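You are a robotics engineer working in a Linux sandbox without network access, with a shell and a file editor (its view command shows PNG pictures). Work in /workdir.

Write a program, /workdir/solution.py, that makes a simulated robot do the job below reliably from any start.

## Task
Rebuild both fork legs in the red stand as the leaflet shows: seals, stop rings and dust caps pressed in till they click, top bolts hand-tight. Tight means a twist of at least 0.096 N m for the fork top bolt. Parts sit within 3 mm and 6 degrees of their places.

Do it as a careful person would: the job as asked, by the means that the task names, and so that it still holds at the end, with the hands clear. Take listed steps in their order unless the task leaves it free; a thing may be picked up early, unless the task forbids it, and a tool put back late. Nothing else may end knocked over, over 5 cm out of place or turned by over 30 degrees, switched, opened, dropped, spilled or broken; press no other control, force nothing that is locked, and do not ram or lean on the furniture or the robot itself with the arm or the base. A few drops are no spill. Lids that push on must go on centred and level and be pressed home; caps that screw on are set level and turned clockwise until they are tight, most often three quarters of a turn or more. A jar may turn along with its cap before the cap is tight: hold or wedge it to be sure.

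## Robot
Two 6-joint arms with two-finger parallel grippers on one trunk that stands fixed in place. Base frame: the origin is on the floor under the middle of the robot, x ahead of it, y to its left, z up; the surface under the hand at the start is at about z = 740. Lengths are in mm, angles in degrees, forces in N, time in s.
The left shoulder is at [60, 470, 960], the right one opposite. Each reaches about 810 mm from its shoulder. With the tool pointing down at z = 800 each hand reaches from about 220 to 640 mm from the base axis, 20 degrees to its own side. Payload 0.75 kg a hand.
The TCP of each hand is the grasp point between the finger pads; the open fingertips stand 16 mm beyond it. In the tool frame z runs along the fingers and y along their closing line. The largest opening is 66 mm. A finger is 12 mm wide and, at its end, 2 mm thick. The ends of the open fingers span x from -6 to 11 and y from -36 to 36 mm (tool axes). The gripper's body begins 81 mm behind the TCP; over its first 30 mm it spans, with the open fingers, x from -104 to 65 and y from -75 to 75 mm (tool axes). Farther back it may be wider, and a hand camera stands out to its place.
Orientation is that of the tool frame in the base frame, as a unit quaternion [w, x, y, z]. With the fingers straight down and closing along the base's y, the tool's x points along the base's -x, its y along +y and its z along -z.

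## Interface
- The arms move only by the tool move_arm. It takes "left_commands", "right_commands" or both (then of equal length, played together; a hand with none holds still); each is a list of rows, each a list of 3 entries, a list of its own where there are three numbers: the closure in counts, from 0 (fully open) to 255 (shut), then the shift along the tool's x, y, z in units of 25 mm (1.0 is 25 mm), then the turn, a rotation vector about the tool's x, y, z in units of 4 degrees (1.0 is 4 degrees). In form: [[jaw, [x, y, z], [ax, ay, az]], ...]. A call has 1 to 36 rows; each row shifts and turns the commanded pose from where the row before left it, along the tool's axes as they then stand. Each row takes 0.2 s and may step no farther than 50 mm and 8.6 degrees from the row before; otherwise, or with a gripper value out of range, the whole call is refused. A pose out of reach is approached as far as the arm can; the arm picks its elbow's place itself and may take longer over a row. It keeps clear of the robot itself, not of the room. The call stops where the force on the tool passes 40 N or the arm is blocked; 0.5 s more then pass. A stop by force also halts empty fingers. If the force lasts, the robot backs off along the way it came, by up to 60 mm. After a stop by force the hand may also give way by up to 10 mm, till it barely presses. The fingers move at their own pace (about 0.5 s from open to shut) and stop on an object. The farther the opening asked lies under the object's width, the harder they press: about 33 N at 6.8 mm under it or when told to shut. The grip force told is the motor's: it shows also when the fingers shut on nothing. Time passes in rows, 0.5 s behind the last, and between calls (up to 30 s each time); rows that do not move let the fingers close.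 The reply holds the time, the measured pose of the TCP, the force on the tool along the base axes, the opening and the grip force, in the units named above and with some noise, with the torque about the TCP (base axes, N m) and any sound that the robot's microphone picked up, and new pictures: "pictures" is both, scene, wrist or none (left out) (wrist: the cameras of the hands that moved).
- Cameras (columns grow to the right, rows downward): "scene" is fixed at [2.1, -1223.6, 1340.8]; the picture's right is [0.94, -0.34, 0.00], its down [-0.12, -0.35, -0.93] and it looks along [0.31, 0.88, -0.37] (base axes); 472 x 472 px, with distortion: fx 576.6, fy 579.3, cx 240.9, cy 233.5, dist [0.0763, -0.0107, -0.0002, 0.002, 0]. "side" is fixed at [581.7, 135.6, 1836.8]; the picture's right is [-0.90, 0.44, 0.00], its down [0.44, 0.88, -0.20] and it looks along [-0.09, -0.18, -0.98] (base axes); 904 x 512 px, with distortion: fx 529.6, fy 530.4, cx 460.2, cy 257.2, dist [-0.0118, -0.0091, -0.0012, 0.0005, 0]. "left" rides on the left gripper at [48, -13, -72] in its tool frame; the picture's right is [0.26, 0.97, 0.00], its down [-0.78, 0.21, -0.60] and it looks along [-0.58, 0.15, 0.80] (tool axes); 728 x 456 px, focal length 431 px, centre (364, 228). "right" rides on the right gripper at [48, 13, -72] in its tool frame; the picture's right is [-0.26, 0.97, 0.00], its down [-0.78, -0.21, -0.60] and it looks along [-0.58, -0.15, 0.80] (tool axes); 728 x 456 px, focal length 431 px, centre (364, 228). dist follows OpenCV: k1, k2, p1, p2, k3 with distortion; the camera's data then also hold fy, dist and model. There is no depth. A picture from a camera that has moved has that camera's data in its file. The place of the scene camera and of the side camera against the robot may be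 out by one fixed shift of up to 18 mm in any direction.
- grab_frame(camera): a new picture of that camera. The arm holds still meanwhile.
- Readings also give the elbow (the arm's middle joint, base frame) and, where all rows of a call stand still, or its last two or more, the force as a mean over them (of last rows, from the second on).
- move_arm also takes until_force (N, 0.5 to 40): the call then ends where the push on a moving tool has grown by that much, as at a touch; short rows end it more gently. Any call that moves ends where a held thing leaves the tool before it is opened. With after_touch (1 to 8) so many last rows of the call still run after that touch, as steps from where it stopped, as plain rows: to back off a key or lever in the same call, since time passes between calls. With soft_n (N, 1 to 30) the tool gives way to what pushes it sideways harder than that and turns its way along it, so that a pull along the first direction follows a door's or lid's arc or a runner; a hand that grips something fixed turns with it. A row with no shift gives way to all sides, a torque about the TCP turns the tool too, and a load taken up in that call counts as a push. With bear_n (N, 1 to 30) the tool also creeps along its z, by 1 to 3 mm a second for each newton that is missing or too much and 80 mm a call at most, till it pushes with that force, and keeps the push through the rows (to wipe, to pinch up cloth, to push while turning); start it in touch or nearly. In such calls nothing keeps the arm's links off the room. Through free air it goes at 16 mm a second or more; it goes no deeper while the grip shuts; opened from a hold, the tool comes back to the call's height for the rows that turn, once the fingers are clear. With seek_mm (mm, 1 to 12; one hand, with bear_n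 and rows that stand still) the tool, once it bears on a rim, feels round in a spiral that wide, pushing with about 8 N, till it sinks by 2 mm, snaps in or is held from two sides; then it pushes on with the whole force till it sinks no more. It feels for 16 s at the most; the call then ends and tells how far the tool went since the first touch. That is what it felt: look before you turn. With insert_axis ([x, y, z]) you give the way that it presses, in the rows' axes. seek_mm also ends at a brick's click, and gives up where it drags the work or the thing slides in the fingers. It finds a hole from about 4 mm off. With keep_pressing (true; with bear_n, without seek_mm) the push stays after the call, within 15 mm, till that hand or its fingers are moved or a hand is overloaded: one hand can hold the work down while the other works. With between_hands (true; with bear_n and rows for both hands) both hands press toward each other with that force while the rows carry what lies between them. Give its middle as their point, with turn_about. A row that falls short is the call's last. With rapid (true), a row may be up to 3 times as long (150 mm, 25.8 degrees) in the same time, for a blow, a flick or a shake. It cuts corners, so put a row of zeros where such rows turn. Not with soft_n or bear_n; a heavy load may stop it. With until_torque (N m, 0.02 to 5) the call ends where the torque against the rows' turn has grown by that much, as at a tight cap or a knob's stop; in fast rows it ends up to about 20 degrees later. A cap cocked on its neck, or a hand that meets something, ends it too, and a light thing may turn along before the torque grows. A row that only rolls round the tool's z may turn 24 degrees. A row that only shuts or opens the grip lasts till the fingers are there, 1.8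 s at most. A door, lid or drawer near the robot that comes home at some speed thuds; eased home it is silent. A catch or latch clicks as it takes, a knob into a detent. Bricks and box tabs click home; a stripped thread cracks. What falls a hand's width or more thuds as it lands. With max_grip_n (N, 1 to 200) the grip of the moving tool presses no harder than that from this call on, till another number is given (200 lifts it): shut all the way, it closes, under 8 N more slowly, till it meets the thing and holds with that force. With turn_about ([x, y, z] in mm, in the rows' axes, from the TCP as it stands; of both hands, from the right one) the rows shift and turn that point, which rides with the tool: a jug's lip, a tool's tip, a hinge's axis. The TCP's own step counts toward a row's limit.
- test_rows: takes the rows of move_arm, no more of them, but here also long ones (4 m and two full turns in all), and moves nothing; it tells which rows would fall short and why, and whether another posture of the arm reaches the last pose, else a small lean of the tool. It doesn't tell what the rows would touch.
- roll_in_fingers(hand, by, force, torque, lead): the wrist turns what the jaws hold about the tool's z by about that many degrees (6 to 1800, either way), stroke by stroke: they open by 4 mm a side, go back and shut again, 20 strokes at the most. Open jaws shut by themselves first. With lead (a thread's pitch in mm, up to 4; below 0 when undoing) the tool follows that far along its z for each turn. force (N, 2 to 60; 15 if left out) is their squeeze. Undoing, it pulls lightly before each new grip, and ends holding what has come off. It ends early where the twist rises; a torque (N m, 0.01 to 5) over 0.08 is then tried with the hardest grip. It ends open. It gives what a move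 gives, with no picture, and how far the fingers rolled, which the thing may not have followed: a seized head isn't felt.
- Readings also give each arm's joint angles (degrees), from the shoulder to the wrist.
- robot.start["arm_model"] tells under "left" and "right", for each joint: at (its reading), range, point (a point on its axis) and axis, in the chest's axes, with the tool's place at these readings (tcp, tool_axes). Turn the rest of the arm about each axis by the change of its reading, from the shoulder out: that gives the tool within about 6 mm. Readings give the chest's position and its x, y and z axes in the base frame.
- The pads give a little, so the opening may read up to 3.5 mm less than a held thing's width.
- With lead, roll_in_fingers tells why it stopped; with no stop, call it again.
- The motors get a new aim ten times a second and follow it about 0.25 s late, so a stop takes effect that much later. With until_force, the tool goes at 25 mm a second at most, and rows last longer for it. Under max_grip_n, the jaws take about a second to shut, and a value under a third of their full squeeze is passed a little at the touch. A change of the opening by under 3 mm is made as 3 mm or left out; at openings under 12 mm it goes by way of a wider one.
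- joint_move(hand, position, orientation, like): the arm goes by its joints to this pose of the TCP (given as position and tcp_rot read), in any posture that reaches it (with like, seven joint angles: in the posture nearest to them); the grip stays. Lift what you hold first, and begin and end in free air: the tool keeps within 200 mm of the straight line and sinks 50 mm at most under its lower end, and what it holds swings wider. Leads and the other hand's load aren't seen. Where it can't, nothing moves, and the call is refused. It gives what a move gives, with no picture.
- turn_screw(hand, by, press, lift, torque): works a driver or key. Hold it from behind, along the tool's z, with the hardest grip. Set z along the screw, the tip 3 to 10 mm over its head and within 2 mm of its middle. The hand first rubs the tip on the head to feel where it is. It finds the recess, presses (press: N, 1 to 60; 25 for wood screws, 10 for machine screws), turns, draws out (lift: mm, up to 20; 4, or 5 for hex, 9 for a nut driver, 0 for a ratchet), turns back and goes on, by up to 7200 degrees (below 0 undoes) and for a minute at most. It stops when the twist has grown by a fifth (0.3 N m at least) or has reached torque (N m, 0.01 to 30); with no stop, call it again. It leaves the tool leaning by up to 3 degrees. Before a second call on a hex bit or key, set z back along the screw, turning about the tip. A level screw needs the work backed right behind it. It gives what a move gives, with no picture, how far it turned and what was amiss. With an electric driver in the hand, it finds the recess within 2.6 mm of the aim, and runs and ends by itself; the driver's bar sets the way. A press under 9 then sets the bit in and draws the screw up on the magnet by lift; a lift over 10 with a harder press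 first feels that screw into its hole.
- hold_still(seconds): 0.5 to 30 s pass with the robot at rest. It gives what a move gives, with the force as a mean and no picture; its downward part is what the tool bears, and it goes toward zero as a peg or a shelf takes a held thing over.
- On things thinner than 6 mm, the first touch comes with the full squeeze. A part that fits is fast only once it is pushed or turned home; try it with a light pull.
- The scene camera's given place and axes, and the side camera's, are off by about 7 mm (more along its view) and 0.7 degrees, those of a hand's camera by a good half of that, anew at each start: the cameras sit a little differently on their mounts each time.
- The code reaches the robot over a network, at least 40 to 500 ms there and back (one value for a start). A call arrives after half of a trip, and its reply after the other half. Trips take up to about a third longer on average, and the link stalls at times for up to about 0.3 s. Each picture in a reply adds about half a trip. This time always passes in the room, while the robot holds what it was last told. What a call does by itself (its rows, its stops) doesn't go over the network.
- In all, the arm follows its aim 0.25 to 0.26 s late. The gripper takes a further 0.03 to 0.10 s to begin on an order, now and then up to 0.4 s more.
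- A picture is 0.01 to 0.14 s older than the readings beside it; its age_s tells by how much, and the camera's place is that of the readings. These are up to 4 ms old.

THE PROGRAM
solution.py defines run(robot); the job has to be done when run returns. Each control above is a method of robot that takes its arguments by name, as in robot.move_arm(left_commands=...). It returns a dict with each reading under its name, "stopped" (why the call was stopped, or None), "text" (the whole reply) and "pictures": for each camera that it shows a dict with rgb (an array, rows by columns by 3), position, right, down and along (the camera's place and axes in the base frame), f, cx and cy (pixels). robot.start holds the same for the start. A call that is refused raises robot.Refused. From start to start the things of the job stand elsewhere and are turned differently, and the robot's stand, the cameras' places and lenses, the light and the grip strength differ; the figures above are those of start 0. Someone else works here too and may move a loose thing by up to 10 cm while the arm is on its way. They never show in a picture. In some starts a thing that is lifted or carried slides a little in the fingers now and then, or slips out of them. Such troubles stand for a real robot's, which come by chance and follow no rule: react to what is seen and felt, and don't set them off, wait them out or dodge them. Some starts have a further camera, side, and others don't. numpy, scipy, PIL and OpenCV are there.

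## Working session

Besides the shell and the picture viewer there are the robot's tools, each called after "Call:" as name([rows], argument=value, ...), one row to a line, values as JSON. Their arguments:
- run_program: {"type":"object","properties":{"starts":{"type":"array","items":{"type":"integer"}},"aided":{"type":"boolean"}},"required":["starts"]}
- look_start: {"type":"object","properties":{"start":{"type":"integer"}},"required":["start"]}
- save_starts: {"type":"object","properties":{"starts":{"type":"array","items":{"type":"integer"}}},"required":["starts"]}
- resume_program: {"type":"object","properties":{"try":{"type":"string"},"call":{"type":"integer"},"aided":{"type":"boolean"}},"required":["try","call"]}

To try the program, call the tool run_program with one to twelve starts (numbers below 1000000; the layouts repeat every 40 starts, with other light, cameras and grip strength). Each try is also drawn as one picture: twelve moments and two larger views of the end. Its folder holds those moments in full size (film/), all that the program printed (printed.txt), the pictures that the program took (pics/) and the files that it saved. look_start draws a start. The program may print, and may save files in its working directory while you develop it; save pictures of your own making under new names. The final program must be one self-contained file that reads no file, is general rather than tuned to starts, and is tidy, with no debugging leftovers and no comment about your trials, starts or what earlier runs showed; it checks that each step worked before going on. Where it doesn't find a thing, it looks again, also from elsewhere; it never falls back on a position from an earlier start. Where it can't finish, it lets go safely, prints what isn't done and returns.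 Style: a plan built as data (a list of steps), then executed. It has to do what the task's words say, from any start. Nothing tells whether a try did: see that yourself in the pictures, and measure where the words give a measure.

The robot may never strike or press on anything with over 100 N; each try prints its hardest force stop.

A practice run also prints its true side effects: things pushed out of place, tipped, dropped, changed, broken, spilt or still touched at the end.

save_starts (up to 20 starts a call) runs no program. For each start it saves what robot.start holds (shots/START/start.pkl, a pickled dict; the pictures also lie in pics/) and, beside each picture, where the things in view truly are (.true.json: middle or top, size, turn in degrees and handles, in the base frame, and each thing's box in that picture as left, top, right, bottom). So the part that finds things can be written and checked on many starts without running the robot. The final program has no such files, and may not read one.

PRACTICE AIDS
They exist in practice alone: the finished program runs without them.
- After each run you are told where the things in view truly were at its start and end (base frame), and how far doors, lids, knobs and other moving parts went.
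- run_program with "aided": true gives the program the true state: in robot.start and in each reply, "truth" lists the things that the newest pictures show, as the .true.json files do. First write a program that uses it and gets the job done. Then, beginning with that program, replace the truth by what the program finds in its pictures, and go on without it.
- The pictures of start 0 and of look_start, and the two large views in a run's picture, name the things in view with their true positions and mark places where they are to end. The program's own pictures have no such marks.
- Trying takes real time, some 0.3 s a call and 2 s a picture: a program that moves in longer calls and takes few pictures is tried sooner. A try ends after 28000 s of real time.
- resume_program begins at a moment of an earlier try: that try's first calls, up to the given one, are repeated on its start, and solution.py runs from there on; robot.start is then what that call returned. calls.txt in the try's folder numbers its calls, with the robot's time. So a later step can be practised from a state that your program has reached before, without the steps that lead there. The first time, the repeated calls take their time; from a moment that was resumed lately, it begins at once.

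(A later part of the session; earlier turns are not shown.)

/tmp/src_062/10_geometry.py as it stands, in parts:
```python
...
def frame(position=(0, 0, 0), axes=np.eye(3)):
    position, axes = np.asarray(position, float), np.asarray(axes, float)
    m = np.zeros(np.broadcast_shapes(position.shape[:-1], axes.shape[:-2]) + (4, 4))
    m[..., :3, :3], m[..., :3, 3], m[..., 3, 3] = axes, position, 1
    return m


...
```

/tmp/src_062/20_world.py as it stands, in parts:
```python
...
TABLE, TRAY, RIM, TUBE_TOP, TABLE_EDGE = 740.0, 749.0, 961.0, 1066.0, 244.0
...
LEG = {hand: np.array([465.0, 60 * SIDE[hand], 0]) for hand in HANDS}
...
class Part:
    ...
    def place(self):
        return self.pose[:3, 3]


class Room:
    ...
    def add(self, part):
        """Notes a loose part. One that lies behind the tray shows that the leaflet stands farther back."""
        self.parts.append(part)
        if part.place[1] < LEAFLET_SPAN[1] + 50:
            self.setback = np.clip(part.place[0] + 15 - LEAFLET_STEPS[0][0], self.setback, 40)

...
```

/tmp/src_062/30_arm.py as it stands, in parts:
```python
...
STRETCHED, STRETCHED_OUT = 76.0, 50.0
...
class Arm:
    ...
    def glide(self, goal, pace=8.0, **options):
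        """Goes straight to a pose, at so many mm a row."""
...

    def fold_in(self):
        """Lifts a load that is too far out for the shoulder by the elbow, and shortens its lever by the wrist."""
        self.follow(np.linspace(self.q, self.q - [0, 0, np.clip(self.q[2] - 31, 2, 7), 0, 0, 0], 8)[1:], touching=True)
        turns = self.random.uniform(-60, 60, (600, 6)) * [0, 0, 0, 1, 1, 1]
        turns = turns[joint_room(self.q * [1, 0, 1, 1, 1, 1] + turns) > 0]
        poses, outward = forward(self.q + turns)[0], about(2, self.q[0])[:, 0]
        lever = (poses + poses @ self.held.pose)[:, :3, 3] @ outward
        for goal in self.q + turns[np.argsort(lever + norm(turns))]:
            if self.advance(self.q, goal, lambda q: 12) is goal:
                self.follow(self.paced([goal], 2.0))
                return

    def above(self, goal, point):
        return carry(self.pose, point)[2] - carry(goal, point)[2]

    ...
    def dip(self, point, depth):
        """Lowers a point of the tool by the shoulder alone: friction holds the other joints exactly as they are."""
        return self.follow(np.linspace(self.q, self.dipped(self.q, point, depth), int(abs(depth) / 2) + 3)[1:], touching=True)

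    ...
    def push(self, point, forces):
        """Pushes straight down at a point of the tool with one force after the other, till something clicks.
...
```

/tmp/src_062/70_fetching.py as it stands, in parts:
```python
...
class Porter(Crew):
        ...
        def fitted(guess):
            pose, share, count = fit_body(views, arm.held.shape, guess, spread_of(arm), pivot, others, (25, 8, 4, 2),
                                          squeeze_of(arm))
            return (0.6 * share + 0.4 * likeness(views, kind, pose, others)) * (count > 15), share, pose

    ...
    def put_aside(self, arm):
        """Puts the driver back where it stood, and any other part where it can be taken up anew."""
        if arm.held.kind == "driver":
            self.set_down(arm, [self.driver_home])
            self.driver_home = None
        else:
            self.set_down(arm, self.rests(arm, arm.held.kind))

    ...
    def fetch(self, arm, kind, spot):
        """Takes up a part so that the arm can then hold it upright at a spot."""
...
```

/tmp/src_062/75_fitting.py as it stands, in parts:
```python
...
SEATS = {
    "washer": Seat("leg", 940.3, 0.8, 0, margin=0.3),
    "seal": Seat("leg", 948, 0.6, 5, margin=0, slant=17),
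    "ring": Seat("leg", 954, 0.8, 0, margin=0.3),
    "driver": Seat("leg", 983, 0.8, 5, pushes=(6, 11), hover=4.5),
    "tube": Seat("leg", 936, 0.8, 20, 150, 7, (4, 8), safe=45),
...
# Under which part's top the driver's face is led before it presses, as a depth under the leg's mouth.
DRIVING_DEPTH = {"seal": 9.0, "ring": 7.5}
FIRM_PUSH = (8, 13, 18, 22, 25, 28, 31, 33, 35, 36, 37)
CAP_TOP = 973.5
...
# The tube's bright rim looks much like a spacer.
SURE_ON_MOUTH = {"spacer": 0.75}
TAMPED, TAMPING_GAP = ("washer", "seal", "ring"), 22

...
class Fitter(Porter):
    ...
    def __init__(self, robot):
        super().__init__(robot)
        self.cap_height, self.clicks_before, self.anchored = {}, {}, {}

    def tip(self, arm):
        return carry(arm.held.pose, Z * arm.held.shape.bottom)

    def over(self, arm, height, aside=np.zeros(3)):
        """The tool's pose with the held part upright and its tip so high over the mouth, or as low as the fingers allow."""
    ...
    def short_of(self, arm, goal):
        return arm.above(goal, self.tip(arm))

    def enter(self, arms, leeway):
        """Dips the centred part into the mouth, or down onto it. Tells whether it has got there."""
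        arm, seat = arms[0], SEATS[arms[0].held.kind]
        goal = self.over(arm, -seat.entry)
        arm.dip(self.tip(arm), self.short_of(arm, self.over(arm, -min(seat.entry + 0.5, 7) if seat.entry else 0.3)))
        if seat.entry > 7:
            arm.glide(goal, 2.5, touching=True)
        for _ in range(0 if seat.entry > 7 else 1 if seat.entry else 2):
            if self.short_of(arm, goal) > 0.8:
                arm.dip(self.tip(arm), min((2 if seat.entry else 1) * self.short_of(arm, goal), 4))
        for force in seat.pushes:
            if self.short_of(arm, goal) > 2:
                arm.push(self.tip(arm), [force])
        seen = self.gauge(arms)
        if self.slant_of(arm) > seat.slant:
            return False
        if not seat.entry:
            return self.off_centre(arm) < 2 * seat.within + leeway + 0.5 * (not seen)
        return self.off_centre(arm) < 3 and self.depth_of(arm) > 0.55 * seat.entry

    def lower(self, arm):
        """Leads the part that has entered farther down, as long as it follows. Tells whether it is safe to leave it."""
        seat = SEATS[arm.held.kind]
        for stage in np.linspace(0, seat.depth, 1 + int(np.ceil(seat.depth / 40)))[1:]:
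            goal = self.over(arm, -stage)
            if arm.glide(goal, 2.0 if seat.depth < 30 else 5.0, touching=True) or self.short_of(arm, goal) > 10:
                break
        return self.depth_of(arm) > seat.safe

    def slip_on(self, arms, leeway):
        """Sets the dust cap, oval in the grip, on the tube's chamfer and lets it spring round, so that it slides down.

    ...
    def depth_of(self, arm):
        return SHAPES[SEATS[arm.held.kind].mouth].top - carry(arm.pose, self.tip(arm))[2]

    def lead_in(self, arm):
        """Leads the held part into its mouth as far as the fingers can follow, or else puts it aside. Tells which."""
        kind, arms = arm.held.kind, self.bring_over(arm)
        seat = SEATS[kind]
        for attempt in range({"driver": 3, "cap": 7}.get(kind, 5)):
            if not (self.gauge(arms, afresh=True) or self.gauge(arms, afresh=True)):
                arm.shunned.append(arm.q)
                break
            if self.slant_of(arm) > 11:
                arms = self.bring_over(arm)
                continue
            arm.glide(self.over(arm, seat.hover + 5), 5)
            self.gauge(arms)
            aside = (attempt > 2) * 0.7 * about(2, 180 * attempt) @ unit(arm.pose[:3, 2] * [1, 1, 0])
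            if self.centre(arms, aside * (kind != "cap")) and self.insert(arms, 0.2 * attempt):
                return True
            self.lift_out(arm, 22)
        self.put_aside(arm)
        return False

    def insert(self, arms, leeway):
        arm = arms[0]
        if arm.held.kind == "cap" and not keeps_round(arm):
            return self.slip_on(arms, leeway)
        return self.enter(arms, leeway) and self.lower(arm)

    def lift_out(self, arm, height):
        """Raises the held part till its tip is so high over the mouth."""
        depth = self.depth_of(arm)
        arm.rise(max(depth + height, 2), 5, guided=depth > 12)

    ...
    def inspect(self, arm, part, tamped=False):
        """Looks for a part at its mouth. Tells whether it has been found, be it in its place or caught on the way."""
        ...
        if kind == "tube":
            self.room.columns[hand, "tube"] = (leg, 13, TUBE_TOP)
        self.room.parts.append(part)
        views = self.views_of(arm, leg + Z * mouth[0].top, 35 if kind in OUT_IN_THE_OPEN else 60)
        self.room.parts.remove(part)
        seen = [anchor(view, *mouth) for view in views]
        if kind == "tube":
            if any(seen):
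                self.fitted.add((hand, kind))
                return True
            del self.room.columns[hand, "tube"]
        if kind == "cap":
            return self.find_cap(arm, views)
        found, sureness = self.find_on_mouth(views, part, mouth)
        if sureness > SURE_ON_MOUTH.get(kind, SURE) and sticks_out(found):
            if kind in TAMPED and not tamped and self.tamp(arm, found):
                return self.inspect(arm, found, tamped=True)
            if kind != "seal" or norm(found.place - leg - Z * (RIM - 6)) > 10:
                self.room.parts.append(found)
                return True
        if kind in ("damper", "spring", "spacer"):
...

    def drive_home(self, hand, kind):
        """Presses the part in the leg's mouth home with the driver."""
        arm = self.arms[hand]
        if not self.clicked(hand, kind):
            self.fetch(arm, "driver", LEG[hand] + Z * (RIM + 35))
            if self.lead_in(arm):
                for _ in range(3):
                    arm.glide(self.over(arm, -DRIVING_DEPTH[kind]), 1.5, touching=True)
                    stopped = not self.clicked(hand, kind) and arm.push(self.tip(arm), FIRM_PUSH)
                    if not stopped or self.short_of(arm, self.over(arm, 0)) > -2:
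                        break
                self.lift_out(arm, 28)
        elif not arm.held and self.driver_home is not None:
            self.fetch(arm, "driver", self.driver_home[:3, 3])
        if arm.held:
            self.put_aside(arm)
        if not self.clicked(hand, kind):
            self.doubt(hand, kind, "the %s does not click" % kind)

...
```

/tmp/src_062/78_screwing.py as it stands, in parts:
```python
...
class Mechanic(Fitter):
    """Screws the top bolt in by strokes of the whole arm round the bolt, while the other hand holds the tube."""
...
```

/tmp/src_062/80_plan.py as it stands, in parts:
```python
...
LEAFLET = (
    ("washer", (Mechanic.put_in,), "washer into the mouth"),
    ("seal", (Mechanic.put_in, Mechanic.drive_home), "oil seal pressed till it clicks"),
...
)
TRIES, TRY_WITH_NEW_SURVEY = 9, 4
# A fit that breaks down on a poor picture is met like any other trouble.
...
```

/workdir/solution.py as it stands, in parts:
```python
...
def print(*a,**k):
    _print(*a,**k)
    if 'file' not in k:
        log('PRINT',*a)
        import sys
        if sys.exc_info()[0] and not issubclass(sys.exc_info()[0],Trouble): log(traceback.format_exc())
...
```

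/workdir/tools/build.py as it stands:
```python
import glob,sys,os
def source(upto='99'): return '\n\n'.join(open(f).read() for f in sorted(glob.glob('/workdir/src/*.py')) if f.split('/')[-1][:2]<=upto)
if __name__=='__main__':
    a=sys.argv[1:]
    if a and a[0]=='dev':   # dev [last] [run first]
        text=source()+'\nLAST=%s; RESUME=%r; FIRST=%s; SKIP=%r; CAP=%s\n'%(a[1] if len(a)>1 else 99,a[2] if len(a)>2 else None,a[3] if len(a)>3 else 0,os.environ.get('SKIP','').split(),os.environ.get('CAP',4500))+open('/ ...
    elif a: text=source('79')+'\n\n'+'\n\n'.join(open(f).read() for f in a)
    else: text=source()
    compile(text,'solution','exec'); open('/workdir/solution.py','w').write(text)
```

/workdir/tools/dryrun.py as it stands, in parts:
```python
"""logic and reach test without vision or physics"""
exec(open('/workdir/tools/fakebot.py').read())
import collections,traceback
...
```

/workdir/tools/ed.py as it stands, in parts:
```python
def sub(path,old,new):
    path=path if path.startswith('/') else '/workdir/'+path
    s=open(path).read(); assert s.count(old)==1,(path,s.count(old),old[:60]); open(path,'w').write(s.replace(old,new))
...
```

```bash
cd /workdir; cat src/78_screwing.py; W=150 tools/st.sh 062_start261 17 '.' | sed -n '60,130p' | grep -v ' fit ' | head -60;  W=150 tools/st.sh 062_start261 17 '.' | tail -70 | grep -v ' fit '
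```

```text
# ---------------------------------------------------------------------------------------------------- screwing

BOLT_SEATED = 1067.5
HAND_TIGHT = 0.15
HEADINGS = np.arange(-180, 180, 3)
# The lengths of a stroke to choose from, each with its cost. A stroke has to get well past a corner of the head.
STROKES = ((114, 0), (60, 3), (48, 12), (42, 24), (39, 40))


def heading_of(pose):
    return np.degrees(np.arctan2(pose[1, 2], pose[0, 2]))


class Mechanic(Fitter):
    """Screws the top bolt in by strokes of the whole arm round the bolt, while the other hand holds the tube."""

    def __init__(self, robot):
        super().__init__(robot)
        self.bolt_height = {}

    def swing(self, arm, poses):
        """Turns the gripped bolt through the poses. Tells whether the twist has stopped it, or has prised the fingers apart."""
        gap = arm.gap
        stopped = arm.follow(arm.joints_for(poses), touching=True, until_torque=HAND_TIGHT)
        if stopped and "torque" not in stopped:
            raise Trouble("the %s arm was %s" % (arm.hand, stopped))
        return bool(stopped) or arm.gap > gap + 1.2

    def start_thread(self, arm):
        """Gives the bolt its first turn before the fingers leave it, so that the thread takes it level."""
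        self.bolt_height.pop(arm.hand, None)
        bolt = self.over(arm, -7.5) @ arm.held.pose
        poses = turned_about(bolt, -np.arange(0, 61, 5)) @ inverse(arm.held.pose)
        q = arm.joints_for(poses)
        free = np.isfinite(pose_costs(arm, [shifted(poses, Z * 8)], arm.gap, fingers=-3)) & (arm.apart(q, arm.other.q) > 12)
        count = np.argmin(np.r_[free & (np.abs(np.diff(q, axis=0, prepend=q[:1])).max(1) < 25), False])
        if count > 1:
            self.swing(arm, poses[:count])

    def holds_on_tube(self, helper, ahead):
        """The helper's best poses on the other arm's tube, each with its cost."""
        ways = list(itertools.product(range(54, 103, 6), (0, 180), (992, 1004, 1016, 1028)))
        grasps = np.array([grasp(tilt, roll, height, ahead) for tilt, roll, height in ways])
        holds = (turned_about(frame(LEG[helper.other.hand]), HEADINGS[::1 + (ahead > 5)])[None] @ grasps[:, None])
        given = np.array([[max(tilt - 90, 0) / 6 + max(height - 1016, 0) / 6] for tilt, _, height in ways])
        costs = pose_costs(helper, [holds, self.before(holds)], 46, fingers=0, given=given).ravel()
        return [(costs[k], holds.reshape(-1, 4, 4)[k]) for k in np.argsort(costs)[:min(40, np.isfinite(costs).sum())]]

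    def plan_strokes(self, arm):
        """The helper's pose on the tube, and the grasp and the range of headings for the strokes."""
        helper, leg = arm.other, LEG[arm.hand]
        ways = list(itertools.product(range(55, 80, 6), (0, 180)))
        grasps = np.array([grasp(tilt, roll, 4.3, 1) for tilt, roll in ways])
        poses = turned_about(frame(leg + Z * 1070), HEADINGS)[None] @ grasps[:, None]
        q = arm.joints_for(poses)
        costs = pose_costs(arm, [poses, drawn_back(poses, HOVER)], 32, [(arm.hand, "tube")],
                           given=np.array([[(tilt - 55) / 8 + 3 * (roll == 180)] for tilt, roll in ways]))
        usable, best = np.isfinite(costs) & (np.abs(np.gradient(q, axis=1)).max(-1) < 12), (np.inf,)
        for ahead in (7, 3, 0) * int(usable.any()):
            for hold_cost, hold in self.holds_on_tube(helper, ahead):
                free = usable.copy()
                free[usable] = arm.apart(q[usable], helper.joints_for(hold)) > 12
                for span, cost in STROKES:
                    worst = maximum_filter1d(np.where(free, costs, np.inf), span // 3 + 1, mode="constant", cval=np.inf)
                    way, middle = np.unravel_index(worst.argmin(), worst.shape)
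                    best = min(best, (hold_cost + worst.min() + cost, hold, grasps[way], HEADINGS[middle] + span / 2,
                                      HEADINGS[middle] - span / 2), key=lambda plan: plan[0])
            if np.isfinite(best[0]):
                return best[1:]
        raise Trouble("the hands find no way to hold the tube and turn the bolt")

    def hold_tube(self, helper, hold):
        self.unanchor(helper)
        helper.jaw = jaw_for(46)
        helper.travel(helper.joints_for(self.before(hold)))
        anchor(self.look(helper)[0], SHAPES["capped leg"], frame(LEG[helper.other.hand]))
        helper.glide(hold)
        helper.settle(hold, PINCH[:3, 3], 0.8, 2.0, 5, height=2.0)
        helper.set_gap(0, 2, max_grip_n=200)
        if abs(helper.gap - 25.3) > 3:
            raise Trouble("the %s hand has not got hold of the tube" % helper.hand)

    def measure_bolt(self, arm, bolt):
        """The bolt's pose on the tube, from a fresh look."""
        views, mouth = self.look(arm), mouth_of(arm.hand, "bolt")
        anchor(views[0], *mouth, [(SHAPES["bolt"], bolt)])
        fits = [fit_body(views, SHAPES["bolt"], start, [0.5, 0.5, 1.2, 0.3, 0.3, 14], others=[mouth])
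                for start in turned_about(bolt, (0, 30))]
        pose, share, _ = max(fits, key=lambda fit: fit[1])
        if share < 0.35:
            self.doubt(arm.hand, "bolt", "the bolt is not seen on the tube")
        pose = fit_together(views, mouth, SHAPES["bolt"], pose, [0.3, 0.3, 0.7, 0.2, 0.2, 4], frame(pose[:3, 3]))
        self.bolt_height[arm.hand] = pose[2, 3]
        return frame(LEG[arm.hand] + Z * pose[2, 3], about(2, np.degrees(np.arctan2(pose[1, 0], pose[0, 0]))))

    @staticmethod
    def grip_head(arm, goal, pinch):
        """Shuts the fingers on the bolt's head, a little higher each time that they meet its flange instead."""
        for lift in (0, 1.2, 2.4):
            arm.glide(shifted(goal, Z * (lift + 0.2)))
            arm.settle(shifted(goal, Z * lift), pinch, 0.9, 2.5, 3)
            arm.set_gap(0, 2, max_grip_n=200)
            if 16.5 < arm.gap < 23.5:
                return
            arm.set_gap(33, 1)
        raise Trouble("the fingers have missed the bolt's head")

    def screw_tight(self, hand, kind):
        arm, helper = self.arms[hand], self.arms[hand].other
        hold, way, high, low = self.plan_strokes(arm)
        flats = 60 * max(1, round((high - low) / 60))
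        lead, pinch = min(flats - (high - low), 18), carry(inverse(way), Z * 7)

        def around(headings, height):
            return turned_about(frame(LEG[hand] + Z * height), headings) @ way

        self.park(arm)
        self.hold_tube(helper, hold)
        bolt = frame(LEG[hand] + Z * self.bolt_height.get(hand, SEATS[kind].height))
        arm.jaw = jaw_for(33)
        arm.travel(arm.joints_for(drawn_back(around(high, bolt[2, 3] + 2), HOVER)))
        bolt = self.measure_bolt(arm, bolt)
        arm.glide(around(high, bolt[2, 3] + 1), 5)
        stops, past_seat, turned = 0, 0.0, 0.0
        while stops < 2 and past_seat < 720:
            if turned > 3400:
                raise Trouble("the bolt does not go down")
            bolt = self.measure_bolt(arm, bolt)
            height, seated = bolt[2, 3], bolt[2, 3] < BOLT_SEATED + 0.7
            start = min(high, high + lead - (high + lead + 8 - np.degrees(np.arctan2(bolt[1, 0], bolt[0, 0]))) % 60 + 8)
            start = max(start, low + 12)
            self.grip_head(arm, around(start, height + 0.3), pinch)
            headings = np.linspace(start, low, int((start - low) / (3 if seated else 7)) + 2)[1:]
            tight = self.swing(arm, around(headings, height - 1))
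            end = heading_of(arm.pose)
            stops, turned = (stops + tight) * seated, turned + max(start - end, 30)
            past_seat += (start - end) * (height < BOLT_SEATED + 0.2)
            bolt = frame(LEG[hand] + Z * height, about(2, end))
            arm.set_gap(33, 1)
            arm.follow(arm.joints_for(around(np.linspace(end, high, int(abs(high - end) / 7) + 3)[1:], height + 1)))
        arm.glide(drawn_back(arm.pose, HOVER))
        self.park(arm)
        helper.set_gap(46, 2)
        helper.glide(self.before(helper.pose), 10, touching=True)
1133  > inspect left bolt@[464.6,60.1,1072]^[-0.3,0.4]
1137  travel left gap 66/0.1 F [0,1,-2] miss [0,0.5,-0.7,-0.6,0.2,0.4]
1138  refit (v395 v396) bolt -> (bolt@[465.1,59.7,1071.5]^[-0.4,1.4] 0.76)
1138  refit (v395 v396) bolt -> (bolt@[465.1,59.7,1071.5]^[-0.5,1.4] 0.76)
1138  refit (v395 v396) bolt -> (bolt@[465.1,59.7,1071.5]^[-0.4,1.4] 0.76)
1138  best_fit (v395 v396) bolt -> (bolt@[465.1,59.7,1071.5]^[-0.5,1.4] 0.76)
1138  < inspect -> True
1138  plan_strokes left -> ([458.2,56.1,1026.1]^[49.4,28.5,-6] [-8.7,0,19.4]^[50.1,0,-27.8] -36.00 -78.00)
1140  travel left gap 66/0.1 F [-1,0,-7] miss [0.2,0.5,-0.2,-0.1,0.2,0.4]
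1140  > hold_tube right [458.2,56.1,1026.1]^[49.4,28.5,-6]
1142  travel right gap 46/0.1 F [3,3,0] miss [0.3,0.3,-0.4,0.8,-0.3,-0.9]
1144  glide right miss [-2,-0.6,-0.9] gap 46/0.1 F [-5,-8,-1]
1146  settle right -> True 2 calls,miss [0.5,0.3,-0.8] above 0.8
1147  set_gap right 0 gap 25.6 force 27.7
1148  travel left gap 33/0 F [5,-8,4] miss [-0.3,0.8,-0.6,1,0.4,-0.4]
1149  measure_bolt left -> [465,60,1071.3]^[0,0] yaw 37
1150  glide left miss [-0.8,-1.9,-0.3] gap 33/0 F [-1,0,0]
1151  measure_bolt left -> [465,60,1070.8]^[0,0] yaw 37
1152  glide left miss [0.2,0.7,-1.8] gap 33/0 F [-2,6,-4]
1153  settle left -> True 1 calls,miss [-0.4,-0.6,-0.5] above 0.5
1154  set_gap left 0 gap 20.1 force 27.8
1155  swing left -> False heading -78 gap 18.4 tq [0.02,0.1,-0.2] helper gap 25.6
1156  set_gap left 33 gap 32.5 force 0
1158  measure_bolt left -> [465,60,1071.2]^[0,0] yaw -77
1159  glide left miss [-1.5,-1.3,-1.9] gap 32.5/0.2 F [-2,3,-4]
1160  settle left -> True 1 calls,miss [-0.5,-0.4,0.4] above -0.4
1161  set_gap left 0 gap 20.7 force 28.6
1162  swing left -> False heading -78 gap 20.7 tq [0.34,0.27,-0.34] helper gap 25.6
1163  set_gap left 33 gap 32.6 force 0
1165  measure_bolt left -> [465,60,1071]^[0,0] yaw -58
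1166  glide left miss [1.5,0.4,2.3] gap 32.6/0.1 F [1,-3,2]
1169  settle left -> False 3 calls,miss [-1.5,-0.9,-1.5] above 1.5
1170  set_gap left 0 gap 18.4 force 27.8
1171  swing left -> False heading -78 gap 18.4 tq [0.4,0.17,-0.31] helper gap 25.6
1172  set_gap left 33 gap 32.5 force 0
1174  measure_bolt left -> [465,60,1071]^[0,0] yaw -78
1175  glide left miss [1.1,0.1,0.8] gap 32.5/0 F [8,-12,6]
1177  settle left -> True 2 calls,miss [-0.1,-0.3,0.1] above -0.1
1178  set_gap left 0 gap 20.6 force 28.4
1179  swing left -> False heading -78 gap 20.5 tq [0.23,0.25,-0.37] helper gap 25.6
1180  set_gap left 33 gap 32.5 force 0.1
1182  measure_bolt left -> [465,60,1070.9]^[0,0] yaw -60
1183  glide left miss [0.7,0.2,0.4] gap 32.5/0.3 F [-2,1,-1]
1183  settle left -> True 0 calls,miss [-0.7,-0.2,-0.6] above 0.6
1184  set_gap left 0 gap 18.4 force 28
1185  swing left -> False heading -78 gap 18.4 tq [0.13,-0.06,0.01] helper gap 25.6
1186  set_gap left 33 gap 32.5 force 0
1537  measure_bolt left -> [465,60,1066.7]^[0,0] yaw -79
1538  glide left miss [0.6,-0.4,1.9] gap 32.5/0 F [3,-6,3]
1541  settle left -> True 3 calls,miss [-0.2,0.5,-0.9] above 0.9
1542  set_gap left 0 gap 20.6 force 27.9
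1543  !! stopped in row 3 (left hand): the torque grew by the amount asked
1543  swing left -> True heading -37 gap 20.5 tq [-0.31,-0.13,-0.19] helper gap 25.5
1544  set_gap left 33 gap 32.5 force 0
1546  measure_bolt left -> [465,60,1066.8]^[0,0] yaw -20
1547  glide left miss [-0.5,-0.3,2.6] gap 32.5/0 F [6,-8,1]
1550  settle left -> False 3 calls,miss [0.1,1.2,-0] above 4.3
1551  set_gap left 0 gap 20.1 force 28.3
1552  !! stopped in row 9 (left hand): the held thing left the tool
1552  PRINT left leg,top bolt hand-tight: the left arm was stopped in row 9 (left hand): the held thing left the tool
1552  > recover
1553  set_gap left 34 gap 34 force 0.1
1555  set_gap right 35.50 gap 35.5 force 0
1556  plan_strokes left -> ([457.1,56.5,994.9]^[52.1,23.2,-6] [-8.7,0,19.4]^[50.1,0,-27.8] -18.00 -78.00)
1559  travel left gap 34/0 F [2,0,0] miss [1.1,-0.3,0.5,-1.5,-0.2,0.6]
1559  > hold_tube right [457.1,56.5,994.9]^[52.1,23.2,-6]
1560  travel right gap 46.5/0.1 F [-5,-6,-1] miss [0,0.5,0.3,0.5,0.5,0.2]
1562  glide right miss [0.8,-2,-0.9] gap 46.5/0.1 F [-2,-3,-2]
1565  settle right -> True 3 calls,miss [-0.2,0.1,-0] above 0
1566  set_gap right 0 gap 25.6 force 27.9
1567  travel left gap 34/0.1 F [3,-4,1] miss [-0.5,0.1,-0.3,0.2,0.4,0]
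1568  measure_bolt left -> [465,60,1066.7]^[0,0] yaw 40
1569  glide left miss [-2,-1.5,1.3] gap 34/0.1 F [6,-10,2]
1570  measure_bolt left -> [465,60,1066.7]^[0,0] yaw 40
1571  glide left miss [0.2,-0.7,-2.9] gap 34/0.2 F [2,-3,-3]
1574  settle left -> True 3 calls,miss [-0.1,-0.7,0.6] above -0.6
1575  set_gap left 0 gap 18.4 force 28.2
1576  swing left -> False heading -78 gap 18.7 tq [-0.29,-0.07,0.27] helper gap 25.7
1577  set_gap left 33 gap 32.7 force 0
1579  measure_bolt left -> [465,60,1066.8]^[0,0] yaw -74
1580  glide left miss [0.6,-1.5,2.1] gap 32.7/0 F [-10,17,-8]
1581  settle left -> True 1 calls,miss [-0.4,-0.2,-0.2] above 0.2
1582  set_gap left 0 gap 18.6 force 28.2
1583  !! stopped in row 5 (left hand): the torque grew by the amount asked
1583  swing left -> True heading -27 gap 18.6 tq [-0.3,-0.2,-0.19] helper gap 25.5
1584  set_gap left 33 gap 32.6 force 0.2
1586  measure_bolt left -> [465,60,1066.8]^[0,0] yaw -24
1587  glide left miss [-0.1,0.8,2.6] gap 32.6/0 F [2,-4,-1]
1590  settle left -> False 3 calls,miss [0.1,-0.1,-1.6] above 1.6
1591  set_gap left 0 gap 18.4 force 27.6
1592  !! stopped in row 3 (left hand): the torque grew by the amount asked
1592  swing left -> True heading -28 gap 18.5 tq [-0.27,-0.06,-0.3] helper gap 25.4
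1593  set_gap left 33 gap 32.5 force 0.1
1595  glide left miss [-0.6,-0.7,-1] gap 32.5/0 F [-2,0,-2]
1597  travel left gap 32.5/0 F [4,1,4] miss [2.3,0.4,0.2,-2.3,-0.5,2]
1598  set_gap right 46 gap 46.4 force 0.1
1599  glide right miss [0.8,-1.2,-4.9] gap 46.4/0.1 F [1,3,0]
1599  DONE 17 left bolt
1601  travel right gap 46.4/0.1 F [-2,1,-6] miss [-1.2,-0.3,1.2,1.3,-0.7,-1.1]
1601  END real 8540 cpu 302
```

```bash
cd /workdir; cat > /tmp/fix.py <<'EOF'
import sys; sys.path.insert(0,'/workdir/tools')
from ed import sub
F='/workdir/src/75_fitting.py'; A='/workdir/src/30_arm.py'; P='/workdir/src/80_plan.py'
sub(A,'''    def fold_in(self):''','''    def sink(self, goal, point, pace):
        """Lowers the tool straight to a goal, and on by the shoulder alone if it is stretched and stopped. Tells of a stop."""
        stopped = self.glide(goal, pace, touching=True)
        if stopped and self.q[2] < STRETCHED_OUT:
            stopped = self.dip(point, self.above(goal, point))
        return stopped

    def fold_in(self):''')
sub(F,'''            arm.glide(self.over(arm, seat.hover + 5), 5)
''','''            if arm.q[2] < STRETCHED_OUT - 8:
                arm.sink(self.over(arm, seat.hover + 5), self.tip(arm), 5)
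            else:
                arm.glide(self.over(arm, seat.hover + 5), 5)
''')
sub(F,'''            arm.glide(goal, 2.5, touching=True)
''','''            arm.sink(goal, self.tip(arm), 2.5)
''')
sub(F,'''            if arm.glide(goal, 2.0 if seat.depth < 30 else 5.0, touching=True) or self.short_of(arm, goal) > 10:
                break
        return self.depth_of(arm) > seat.safe
''','''            if arm.glide(goal, 2.0 if seat.depth < 30 else 5.0, touching=True) or self.short_of(arm, goal) > 10:
                break
        if arm.q[2] < STRETCHED_OUT and self.depth_of(arm) <= seat.safe:
            arm.sink(self.over(arm, -seat.safe - 8), self.tip(arm), 2.5)
        return self.depth_of(arm) > seat.safe
''')
sub(F,'''                arm.push(self.tip(arm), [force])
        seen''','''                arm.push(self.tip(arm), [force])
        if arm.held.kind == "driver" and leeway > 0.3 and self.short_of(arm, goal) > 2:
            arm.push(self.tip(arm), FIRM_PUSH)
        seen''')
sub(F,'''        self.cap_height, self.clicks_before, self.anchored = {}, {}, {}
''','''        self.cap_height, self.clicks_before, self.anchored, self.seen_home = {}, {}, {}, set()
''')
sub(F,'''            self.fitted.add((hand, kind))
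            if kind == "bolt":
''','''            self.fitted.add((hand, kind))
            if sureness > SURE_AT_HOME and found.place[2] < SEATS[kind].height + 3:
                self.seen_home.add((hand, kind))
            if kind == "bolt":
''')
sub(F,'''SURE_ON_MOUTH = {"spacer": 0.75}
''','''SURE_ON_MOUTH, SURE_AT_HOME = {"spacer": 0.75}, 0.52
''')
sub(F,'''DRIVING_DEPTH = {"seal": 9.0, "ring": 7.5}
''','''DRIVING_DEPTH = {"washer": 14.0, "seal": 9.0, "ring": 7.5}
''')
sub(F,'''    def drive_home(self, hand, kind):''','''    def lay_flat(self, hand, kind):
        """Pushes the washer down with the driver unless it has been seen to lie flat on its ledge."""
        arm = self.arms[hand]
        for forces in (FIRM_PUSH[:3], FIRM_PUSH):
            if (hand, kind) in self.seen_home:
                return
            self.fetch(arm, "driver", LEG[hand] + Z * (RIM + 35))
            if self.lead_in(arm):
                arm.glide(self.over(arm, -DRIVING_DEPTH[kind]), 1.5, touching=True)
                arm.push(self.tip(arm), forces)
                self.lift_out(arm, 28)
                self.put_aside(arm)
            self.inspect(arm, Part(kind, frame(LEG[hand] + Z * RIM)))

    def drive_home(self, hand, kind):''')
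sub(P,'''("washer", (Mechanic.put_in,), "washer into the mouth")''','''("washer", (Mechanic.put_in, Mechanic.lay_flat), "washer flat into the mouth")''')
sub(P,'TRIES, TRY_WITH_NEW_SURVEY = 9, 4','TRIES, TRY_WITH_NEW_SURVEY = 10, 4')
EOF
python3 /tmp/fix.py && diff -r /tmp/src_062 src | head -120; sed -n 40,80p tools/dryrun.py; cd tools; (OMP_NUM_THREADS=1 timeout 100 python3 dryrun.py 0 > /tmp/d0.txt 2>&1 &) ; OMP_NUM_THREADS=1 timeout 100 python3 dryrun.py 22 2>&1 | tail -8; tail -8 /tmp/d0.txt
```

```text
diff -r /tmp/src_062/30_arm.py src/30_arm.py
362a363,369
>     def sink(self, goal, point, pace):
>         """Lowers the tool straight to a goal, and on by the shoulder alone if it is stretched and stopped. Tells of a stop."""
>         stopped = self.glide(goal, pace, touching=True)
>         if stopped and self.q[2] < STRETCHED_OUT:
>             stopped = self.dip(point, self.above(goal, point))
>         return stopped
> 
diff -r /tmp/src_062/75_fitting.py src/75_fitting.py
37c37
< DRIVING_DEPTH = {"seal": 9.0, "ring": 7.5}
---
> DRIVING_DEPTH = {"washer": 14.0, "seal": 9.0, "ring": 7.5}
43c43
< SURE_ON_MOUTH = {"spacer": 0.75}
---
> SURE_ON_MOUTH, SURE_AT_HOME = {"spacer": 0.75}, 0.52
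78c78
<         self.cap_height, self.clicks_before, self.anchored = {}, {}, {}
---
>         self.cap_height, self.clicks_before, self.anchored, self.seen_home = {}, {}, {}, set()
177c177
<             arm.glide(goal, 2.5, touching=True)
---
>             arm.sink(goal, self.tip(arm), 2.5)
183a184,185
>         if arm.held.kind == "driver" and leeway > 0.3 and self.short_of(arm, goal) > 2:
>             arm.push(self.tip(arm), FIRM_PUSH)
197a200,201
>         if arm.q[2] < STRETCHED_OUT and self.depth_of(arm) <= seat.safe:
>             arm.sink(self.over(arm, -seat.safe - 8), self.tip(arm), 2.5)
250c254,257
<             arm.glide(self.over(arm, seat.hover + 5), 5)
---
>             if arm.q[2] < STRETCHED_OUT - 8:
>                 arm.sink(self.over(arm, seat.hover + 5), self.tip(arm), 5)
>             else:
>                 arm.glide(self.over(arm, seat.hover + 5), 5)
338a346,347
>             if sureness > SURE_AT_HOME and found.place[2] < SEATS[kind].height + 3:
>                 self.seen_home.add((hand, kind))
411a421,434
> 
>     def lay_flat(self, hand, kind):
>         """Pushes the washer down with the driver unless it has been seen to lie flat on its ledge."""
>         arm = self.arms[hand]
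>         for forces in (FIRM_PUSH[:3], FIRM_PUSH):
>             if (hand, kind) in self.seen_home:
>                 return
>             self.fetch(arm, "driver", LEG[hand] + Z * (RIM + 35))
>             if self.lead_in(arm):
>                 arm.glide(self.over(arm, -DRIVING_DEPTH[kind]), 1.5, touching=True)
>                 arm.push(self.tip(arm), forces)
>                 self.lift_out(arm, 28)
>                 self.put_aside(arm)
>             self.inspect(arm, Part(kind, frame(LEG[hand] + Z * RIM)))
diff -r /tmp/src_062/80_plan.py src/80_plan.py
12c12
<     ("washer", (Mechanic.put_in,), "washer into the mouth"),
---
>     ("washer", (Mechanic.put_in, Mechanic.lay_flat), "washer flat into the mouth"),
22c22
< TRIES, TRY_WITH_NEW_SURVEY = 9, 4
---
> TRIES, TRY_WITH_NEW_SURVEY = 10, 4
        leg=LEG[arm.hand]; kind=part.kind
        if kind=='tube': m.room.columns[arm.hand,'tube']=(leg,13,TUBE_TOP)
        m.views_of(arm,leg+Z*mouth_of(arm.hand,'cap' if kind=='tube' else kind)[0].top,35 if kind in OUT_IN_THE_OPEN else 65)
        if kind in('seal',) and not m.tamp(arm,Part(kind,frame(leg+Z*(mouth_of(arm.hand,kind)[0].top+3),about(0,20)))): notes.append('untamped '+arm.hand[0]+kind)
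        if kind=='cap': m.cap_height[arm.hand]=965; m.room.columns[arm.hand,'cap']=(leg,20,CAP_TOP)
        if kind=='bolt': m.room.columns[arm.hand,'tube']=(leg,13,TUBE_TOP+19)
        m.fitted.add((arm.hand,kind)); return True
    m.inspect=inspect; relay=m.make_handy
    def relay2(arm,part,*a):
        r=relay(arm,part,*a)
        if r is not part: notes.append('relay %s to %s'%(part.kind,r.place.round().tolist()))
        return r
    m.make_handy=relay2; plan=m.plan_strokes; state={}
    def plan2(arm):
        r=plan(arm); bot.width={arm.hand:18.3,arm.other.hand:25.3}; state['z']=1069.; notes.append('strokes %s tilt %.0f roll %s %d..%d'%(arm.hand[0],angle_between(r[1][:3,2],-Z),r[1][2,0]>0,r[2],r[3])); return r
    m.plan_strokes=plan2
    def mb(arm,b): state['z']=max(state['z']-.4,1067.5); return frame(LEG[arm.hand]+Z*state['z'],b[:3,:3])
    m.measure_bolt=mb; watch=m.watch
    def watch2(arm,t):
        r=watch(arm,t)
        if len(r)<2: notes.append('unwatched '+arm.hand[0]+'-'+arm.held.kind)
        return r
    m.watch=watch2; move=bot.move_arm; worst=[99,None]
    for step in make_plan(m):
        t=bot.t; c=time.time()
        try:
            for a in step.actions: a(m,step.leg,step.kind)
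        except Trouble as e:
            notes.append('%s-%s: %s'%(step.leg[0],step.kind,e))
            if verbose: traceback.print_exc()
            for a in m.arms.values(): a.held=None; a.claims=[]
            try: recover(m)
            except Trouble as e: notes.append('RECOVER %s'%e)
        if verbose: print(step.leg,step.kind,'%.0f s, cpu %.1f'%(bot.t-t,time.time()-c))
    print(k,d[:2].astype(int),'sim %.0f calls %d pics %d cpu %.0f'%(bot.t,bot.calls,bot.pics,time.time()-t0),'; '.join(notes),flush=True)
if sys.argv[0].endswith('dryrun.py'):
    for k in sys.argv[1:]:
        if k!='-v': dry(int(k),'-v' in sys.argv)
Traceback (most recent call last):
  File "/workdir/tools/dryrun.py", line 2, in <module>
    exec(open('/workdir/tools/fakebot.py').read())
    ~~~~^^^^^^^^^^^^^^^^^^^^^^^^^^^^^^^^^^^^^^^^^^
  File "<string>", line 1, in <module>
  File "<string>", line 2, in <module>
FileNotFoundError: [Errno 2] No such file or directory: '/workdir/view/a.png'
```

```bash
cd /workdir/tools; OMP_NUM_THREADS=1 timeout 150 python3 dryrun.py 22 2>&1 | tail -8; tail -8 /tmp/d0.txt
```

```text
22 [150 -50] sim 2940 calls 1043 pics 360 cpu 70 strokes r tilt 61 roll False 63..3; relay seal to [270.0, 60.0, 745.0]; relay cap to [320.0, 200.0, 758.0]; strokes l tilt 67 roll False -15..-63
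```

```bash
cd /workdir; cat /tmp/d0.txt; python3 tools/build.py; rm -rf /tmp/src_063; cp -r src /tmp/src_063; cp solution.py /tmp/solution_063.py; wc -l solution.py; head -32 solution.py; python3 -m pyflakes solution.py 2>&1 | head; grep -n -i -E 'open\(|pickle|truth|debug|start [0-9]|trial|import ' solution.py; awk 'length>130' solution.py | wc -l; OMP_NUM_THREADS=1 timeout 60 python3 -c "import solution; print(solution.run, len(solution.LEAFLET))"
```

```text
0 [0 0] sim 2603 calls 928 pics 350 cpu 77 strokes l tilt 55 roll False 12..-102; strokes r tilt 55 roll False 102..-12
2786 solution.py
"""Rebuilds two fork legs with two soft arms and their hand cameras.

Lengths are in mm and angles in degrees. All places are given in the frame of the kit (tray and stand), which is
found anew at each start, together with the errors of each arm's joint readings and of its camera mount.
"""
import contextlib
import itertools
from dataclasses import dataclass

import cv2
import numpy as np
from scipy.ndimage import maximum_filter1d
from scipy.optimize import least_squares
from scipy.spatial import ConvexHull
from scipy.spatial.distance import cdist
from scipy.spatial.transform import Rotation

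# ---------------------------------------------------------------------------------------------------- geometry

Y, Z = np.eye(3)[1:]


def unit(v):
    v = np.asarray(v, float)
    return v / (np.linalg.norm(v, axis=-1, keepdims=True) + 1e-12)


def norm(v):
    return np.linalg.norm(v, axis=-1)


def angle_between(a, b):
python3.13: No module named pyflakes
6:import contextlib
7:import itertools
8:from dataclasses import dataclass
10:import cv2
11:import numpy as np
12:from scipy.ndimage import maximum_filter1d
13:from scipy.optimize import least_squares
14:from scipy.spatial import ConvexHull
15:from scipy.spatial.distance import cdist
16:from scipy.spatial.transform import Rotation
981:    trials = np.vstack([np.zeros(len(spread)), centre + spread * random.normal(size=(3000, len(spread)))])
988:        index = np.clip(np.rint(trials.astype(np.float32) @ rates.T / EDGE_STEP).astype(int) + middle, 0, 2 * middle)
989:        score = table.ravel()[index + rows].mean(1) - 0.004 * (((trials - centre) / spread) ** 2).sum(1)
990:        best = trials[np.argsort(-score)[:keep]]
992:        trials = np.vstack([best, np.repeat(best, 1200 // keep, 0)
0
<function run at 0x7fc0879d9260> 9
```

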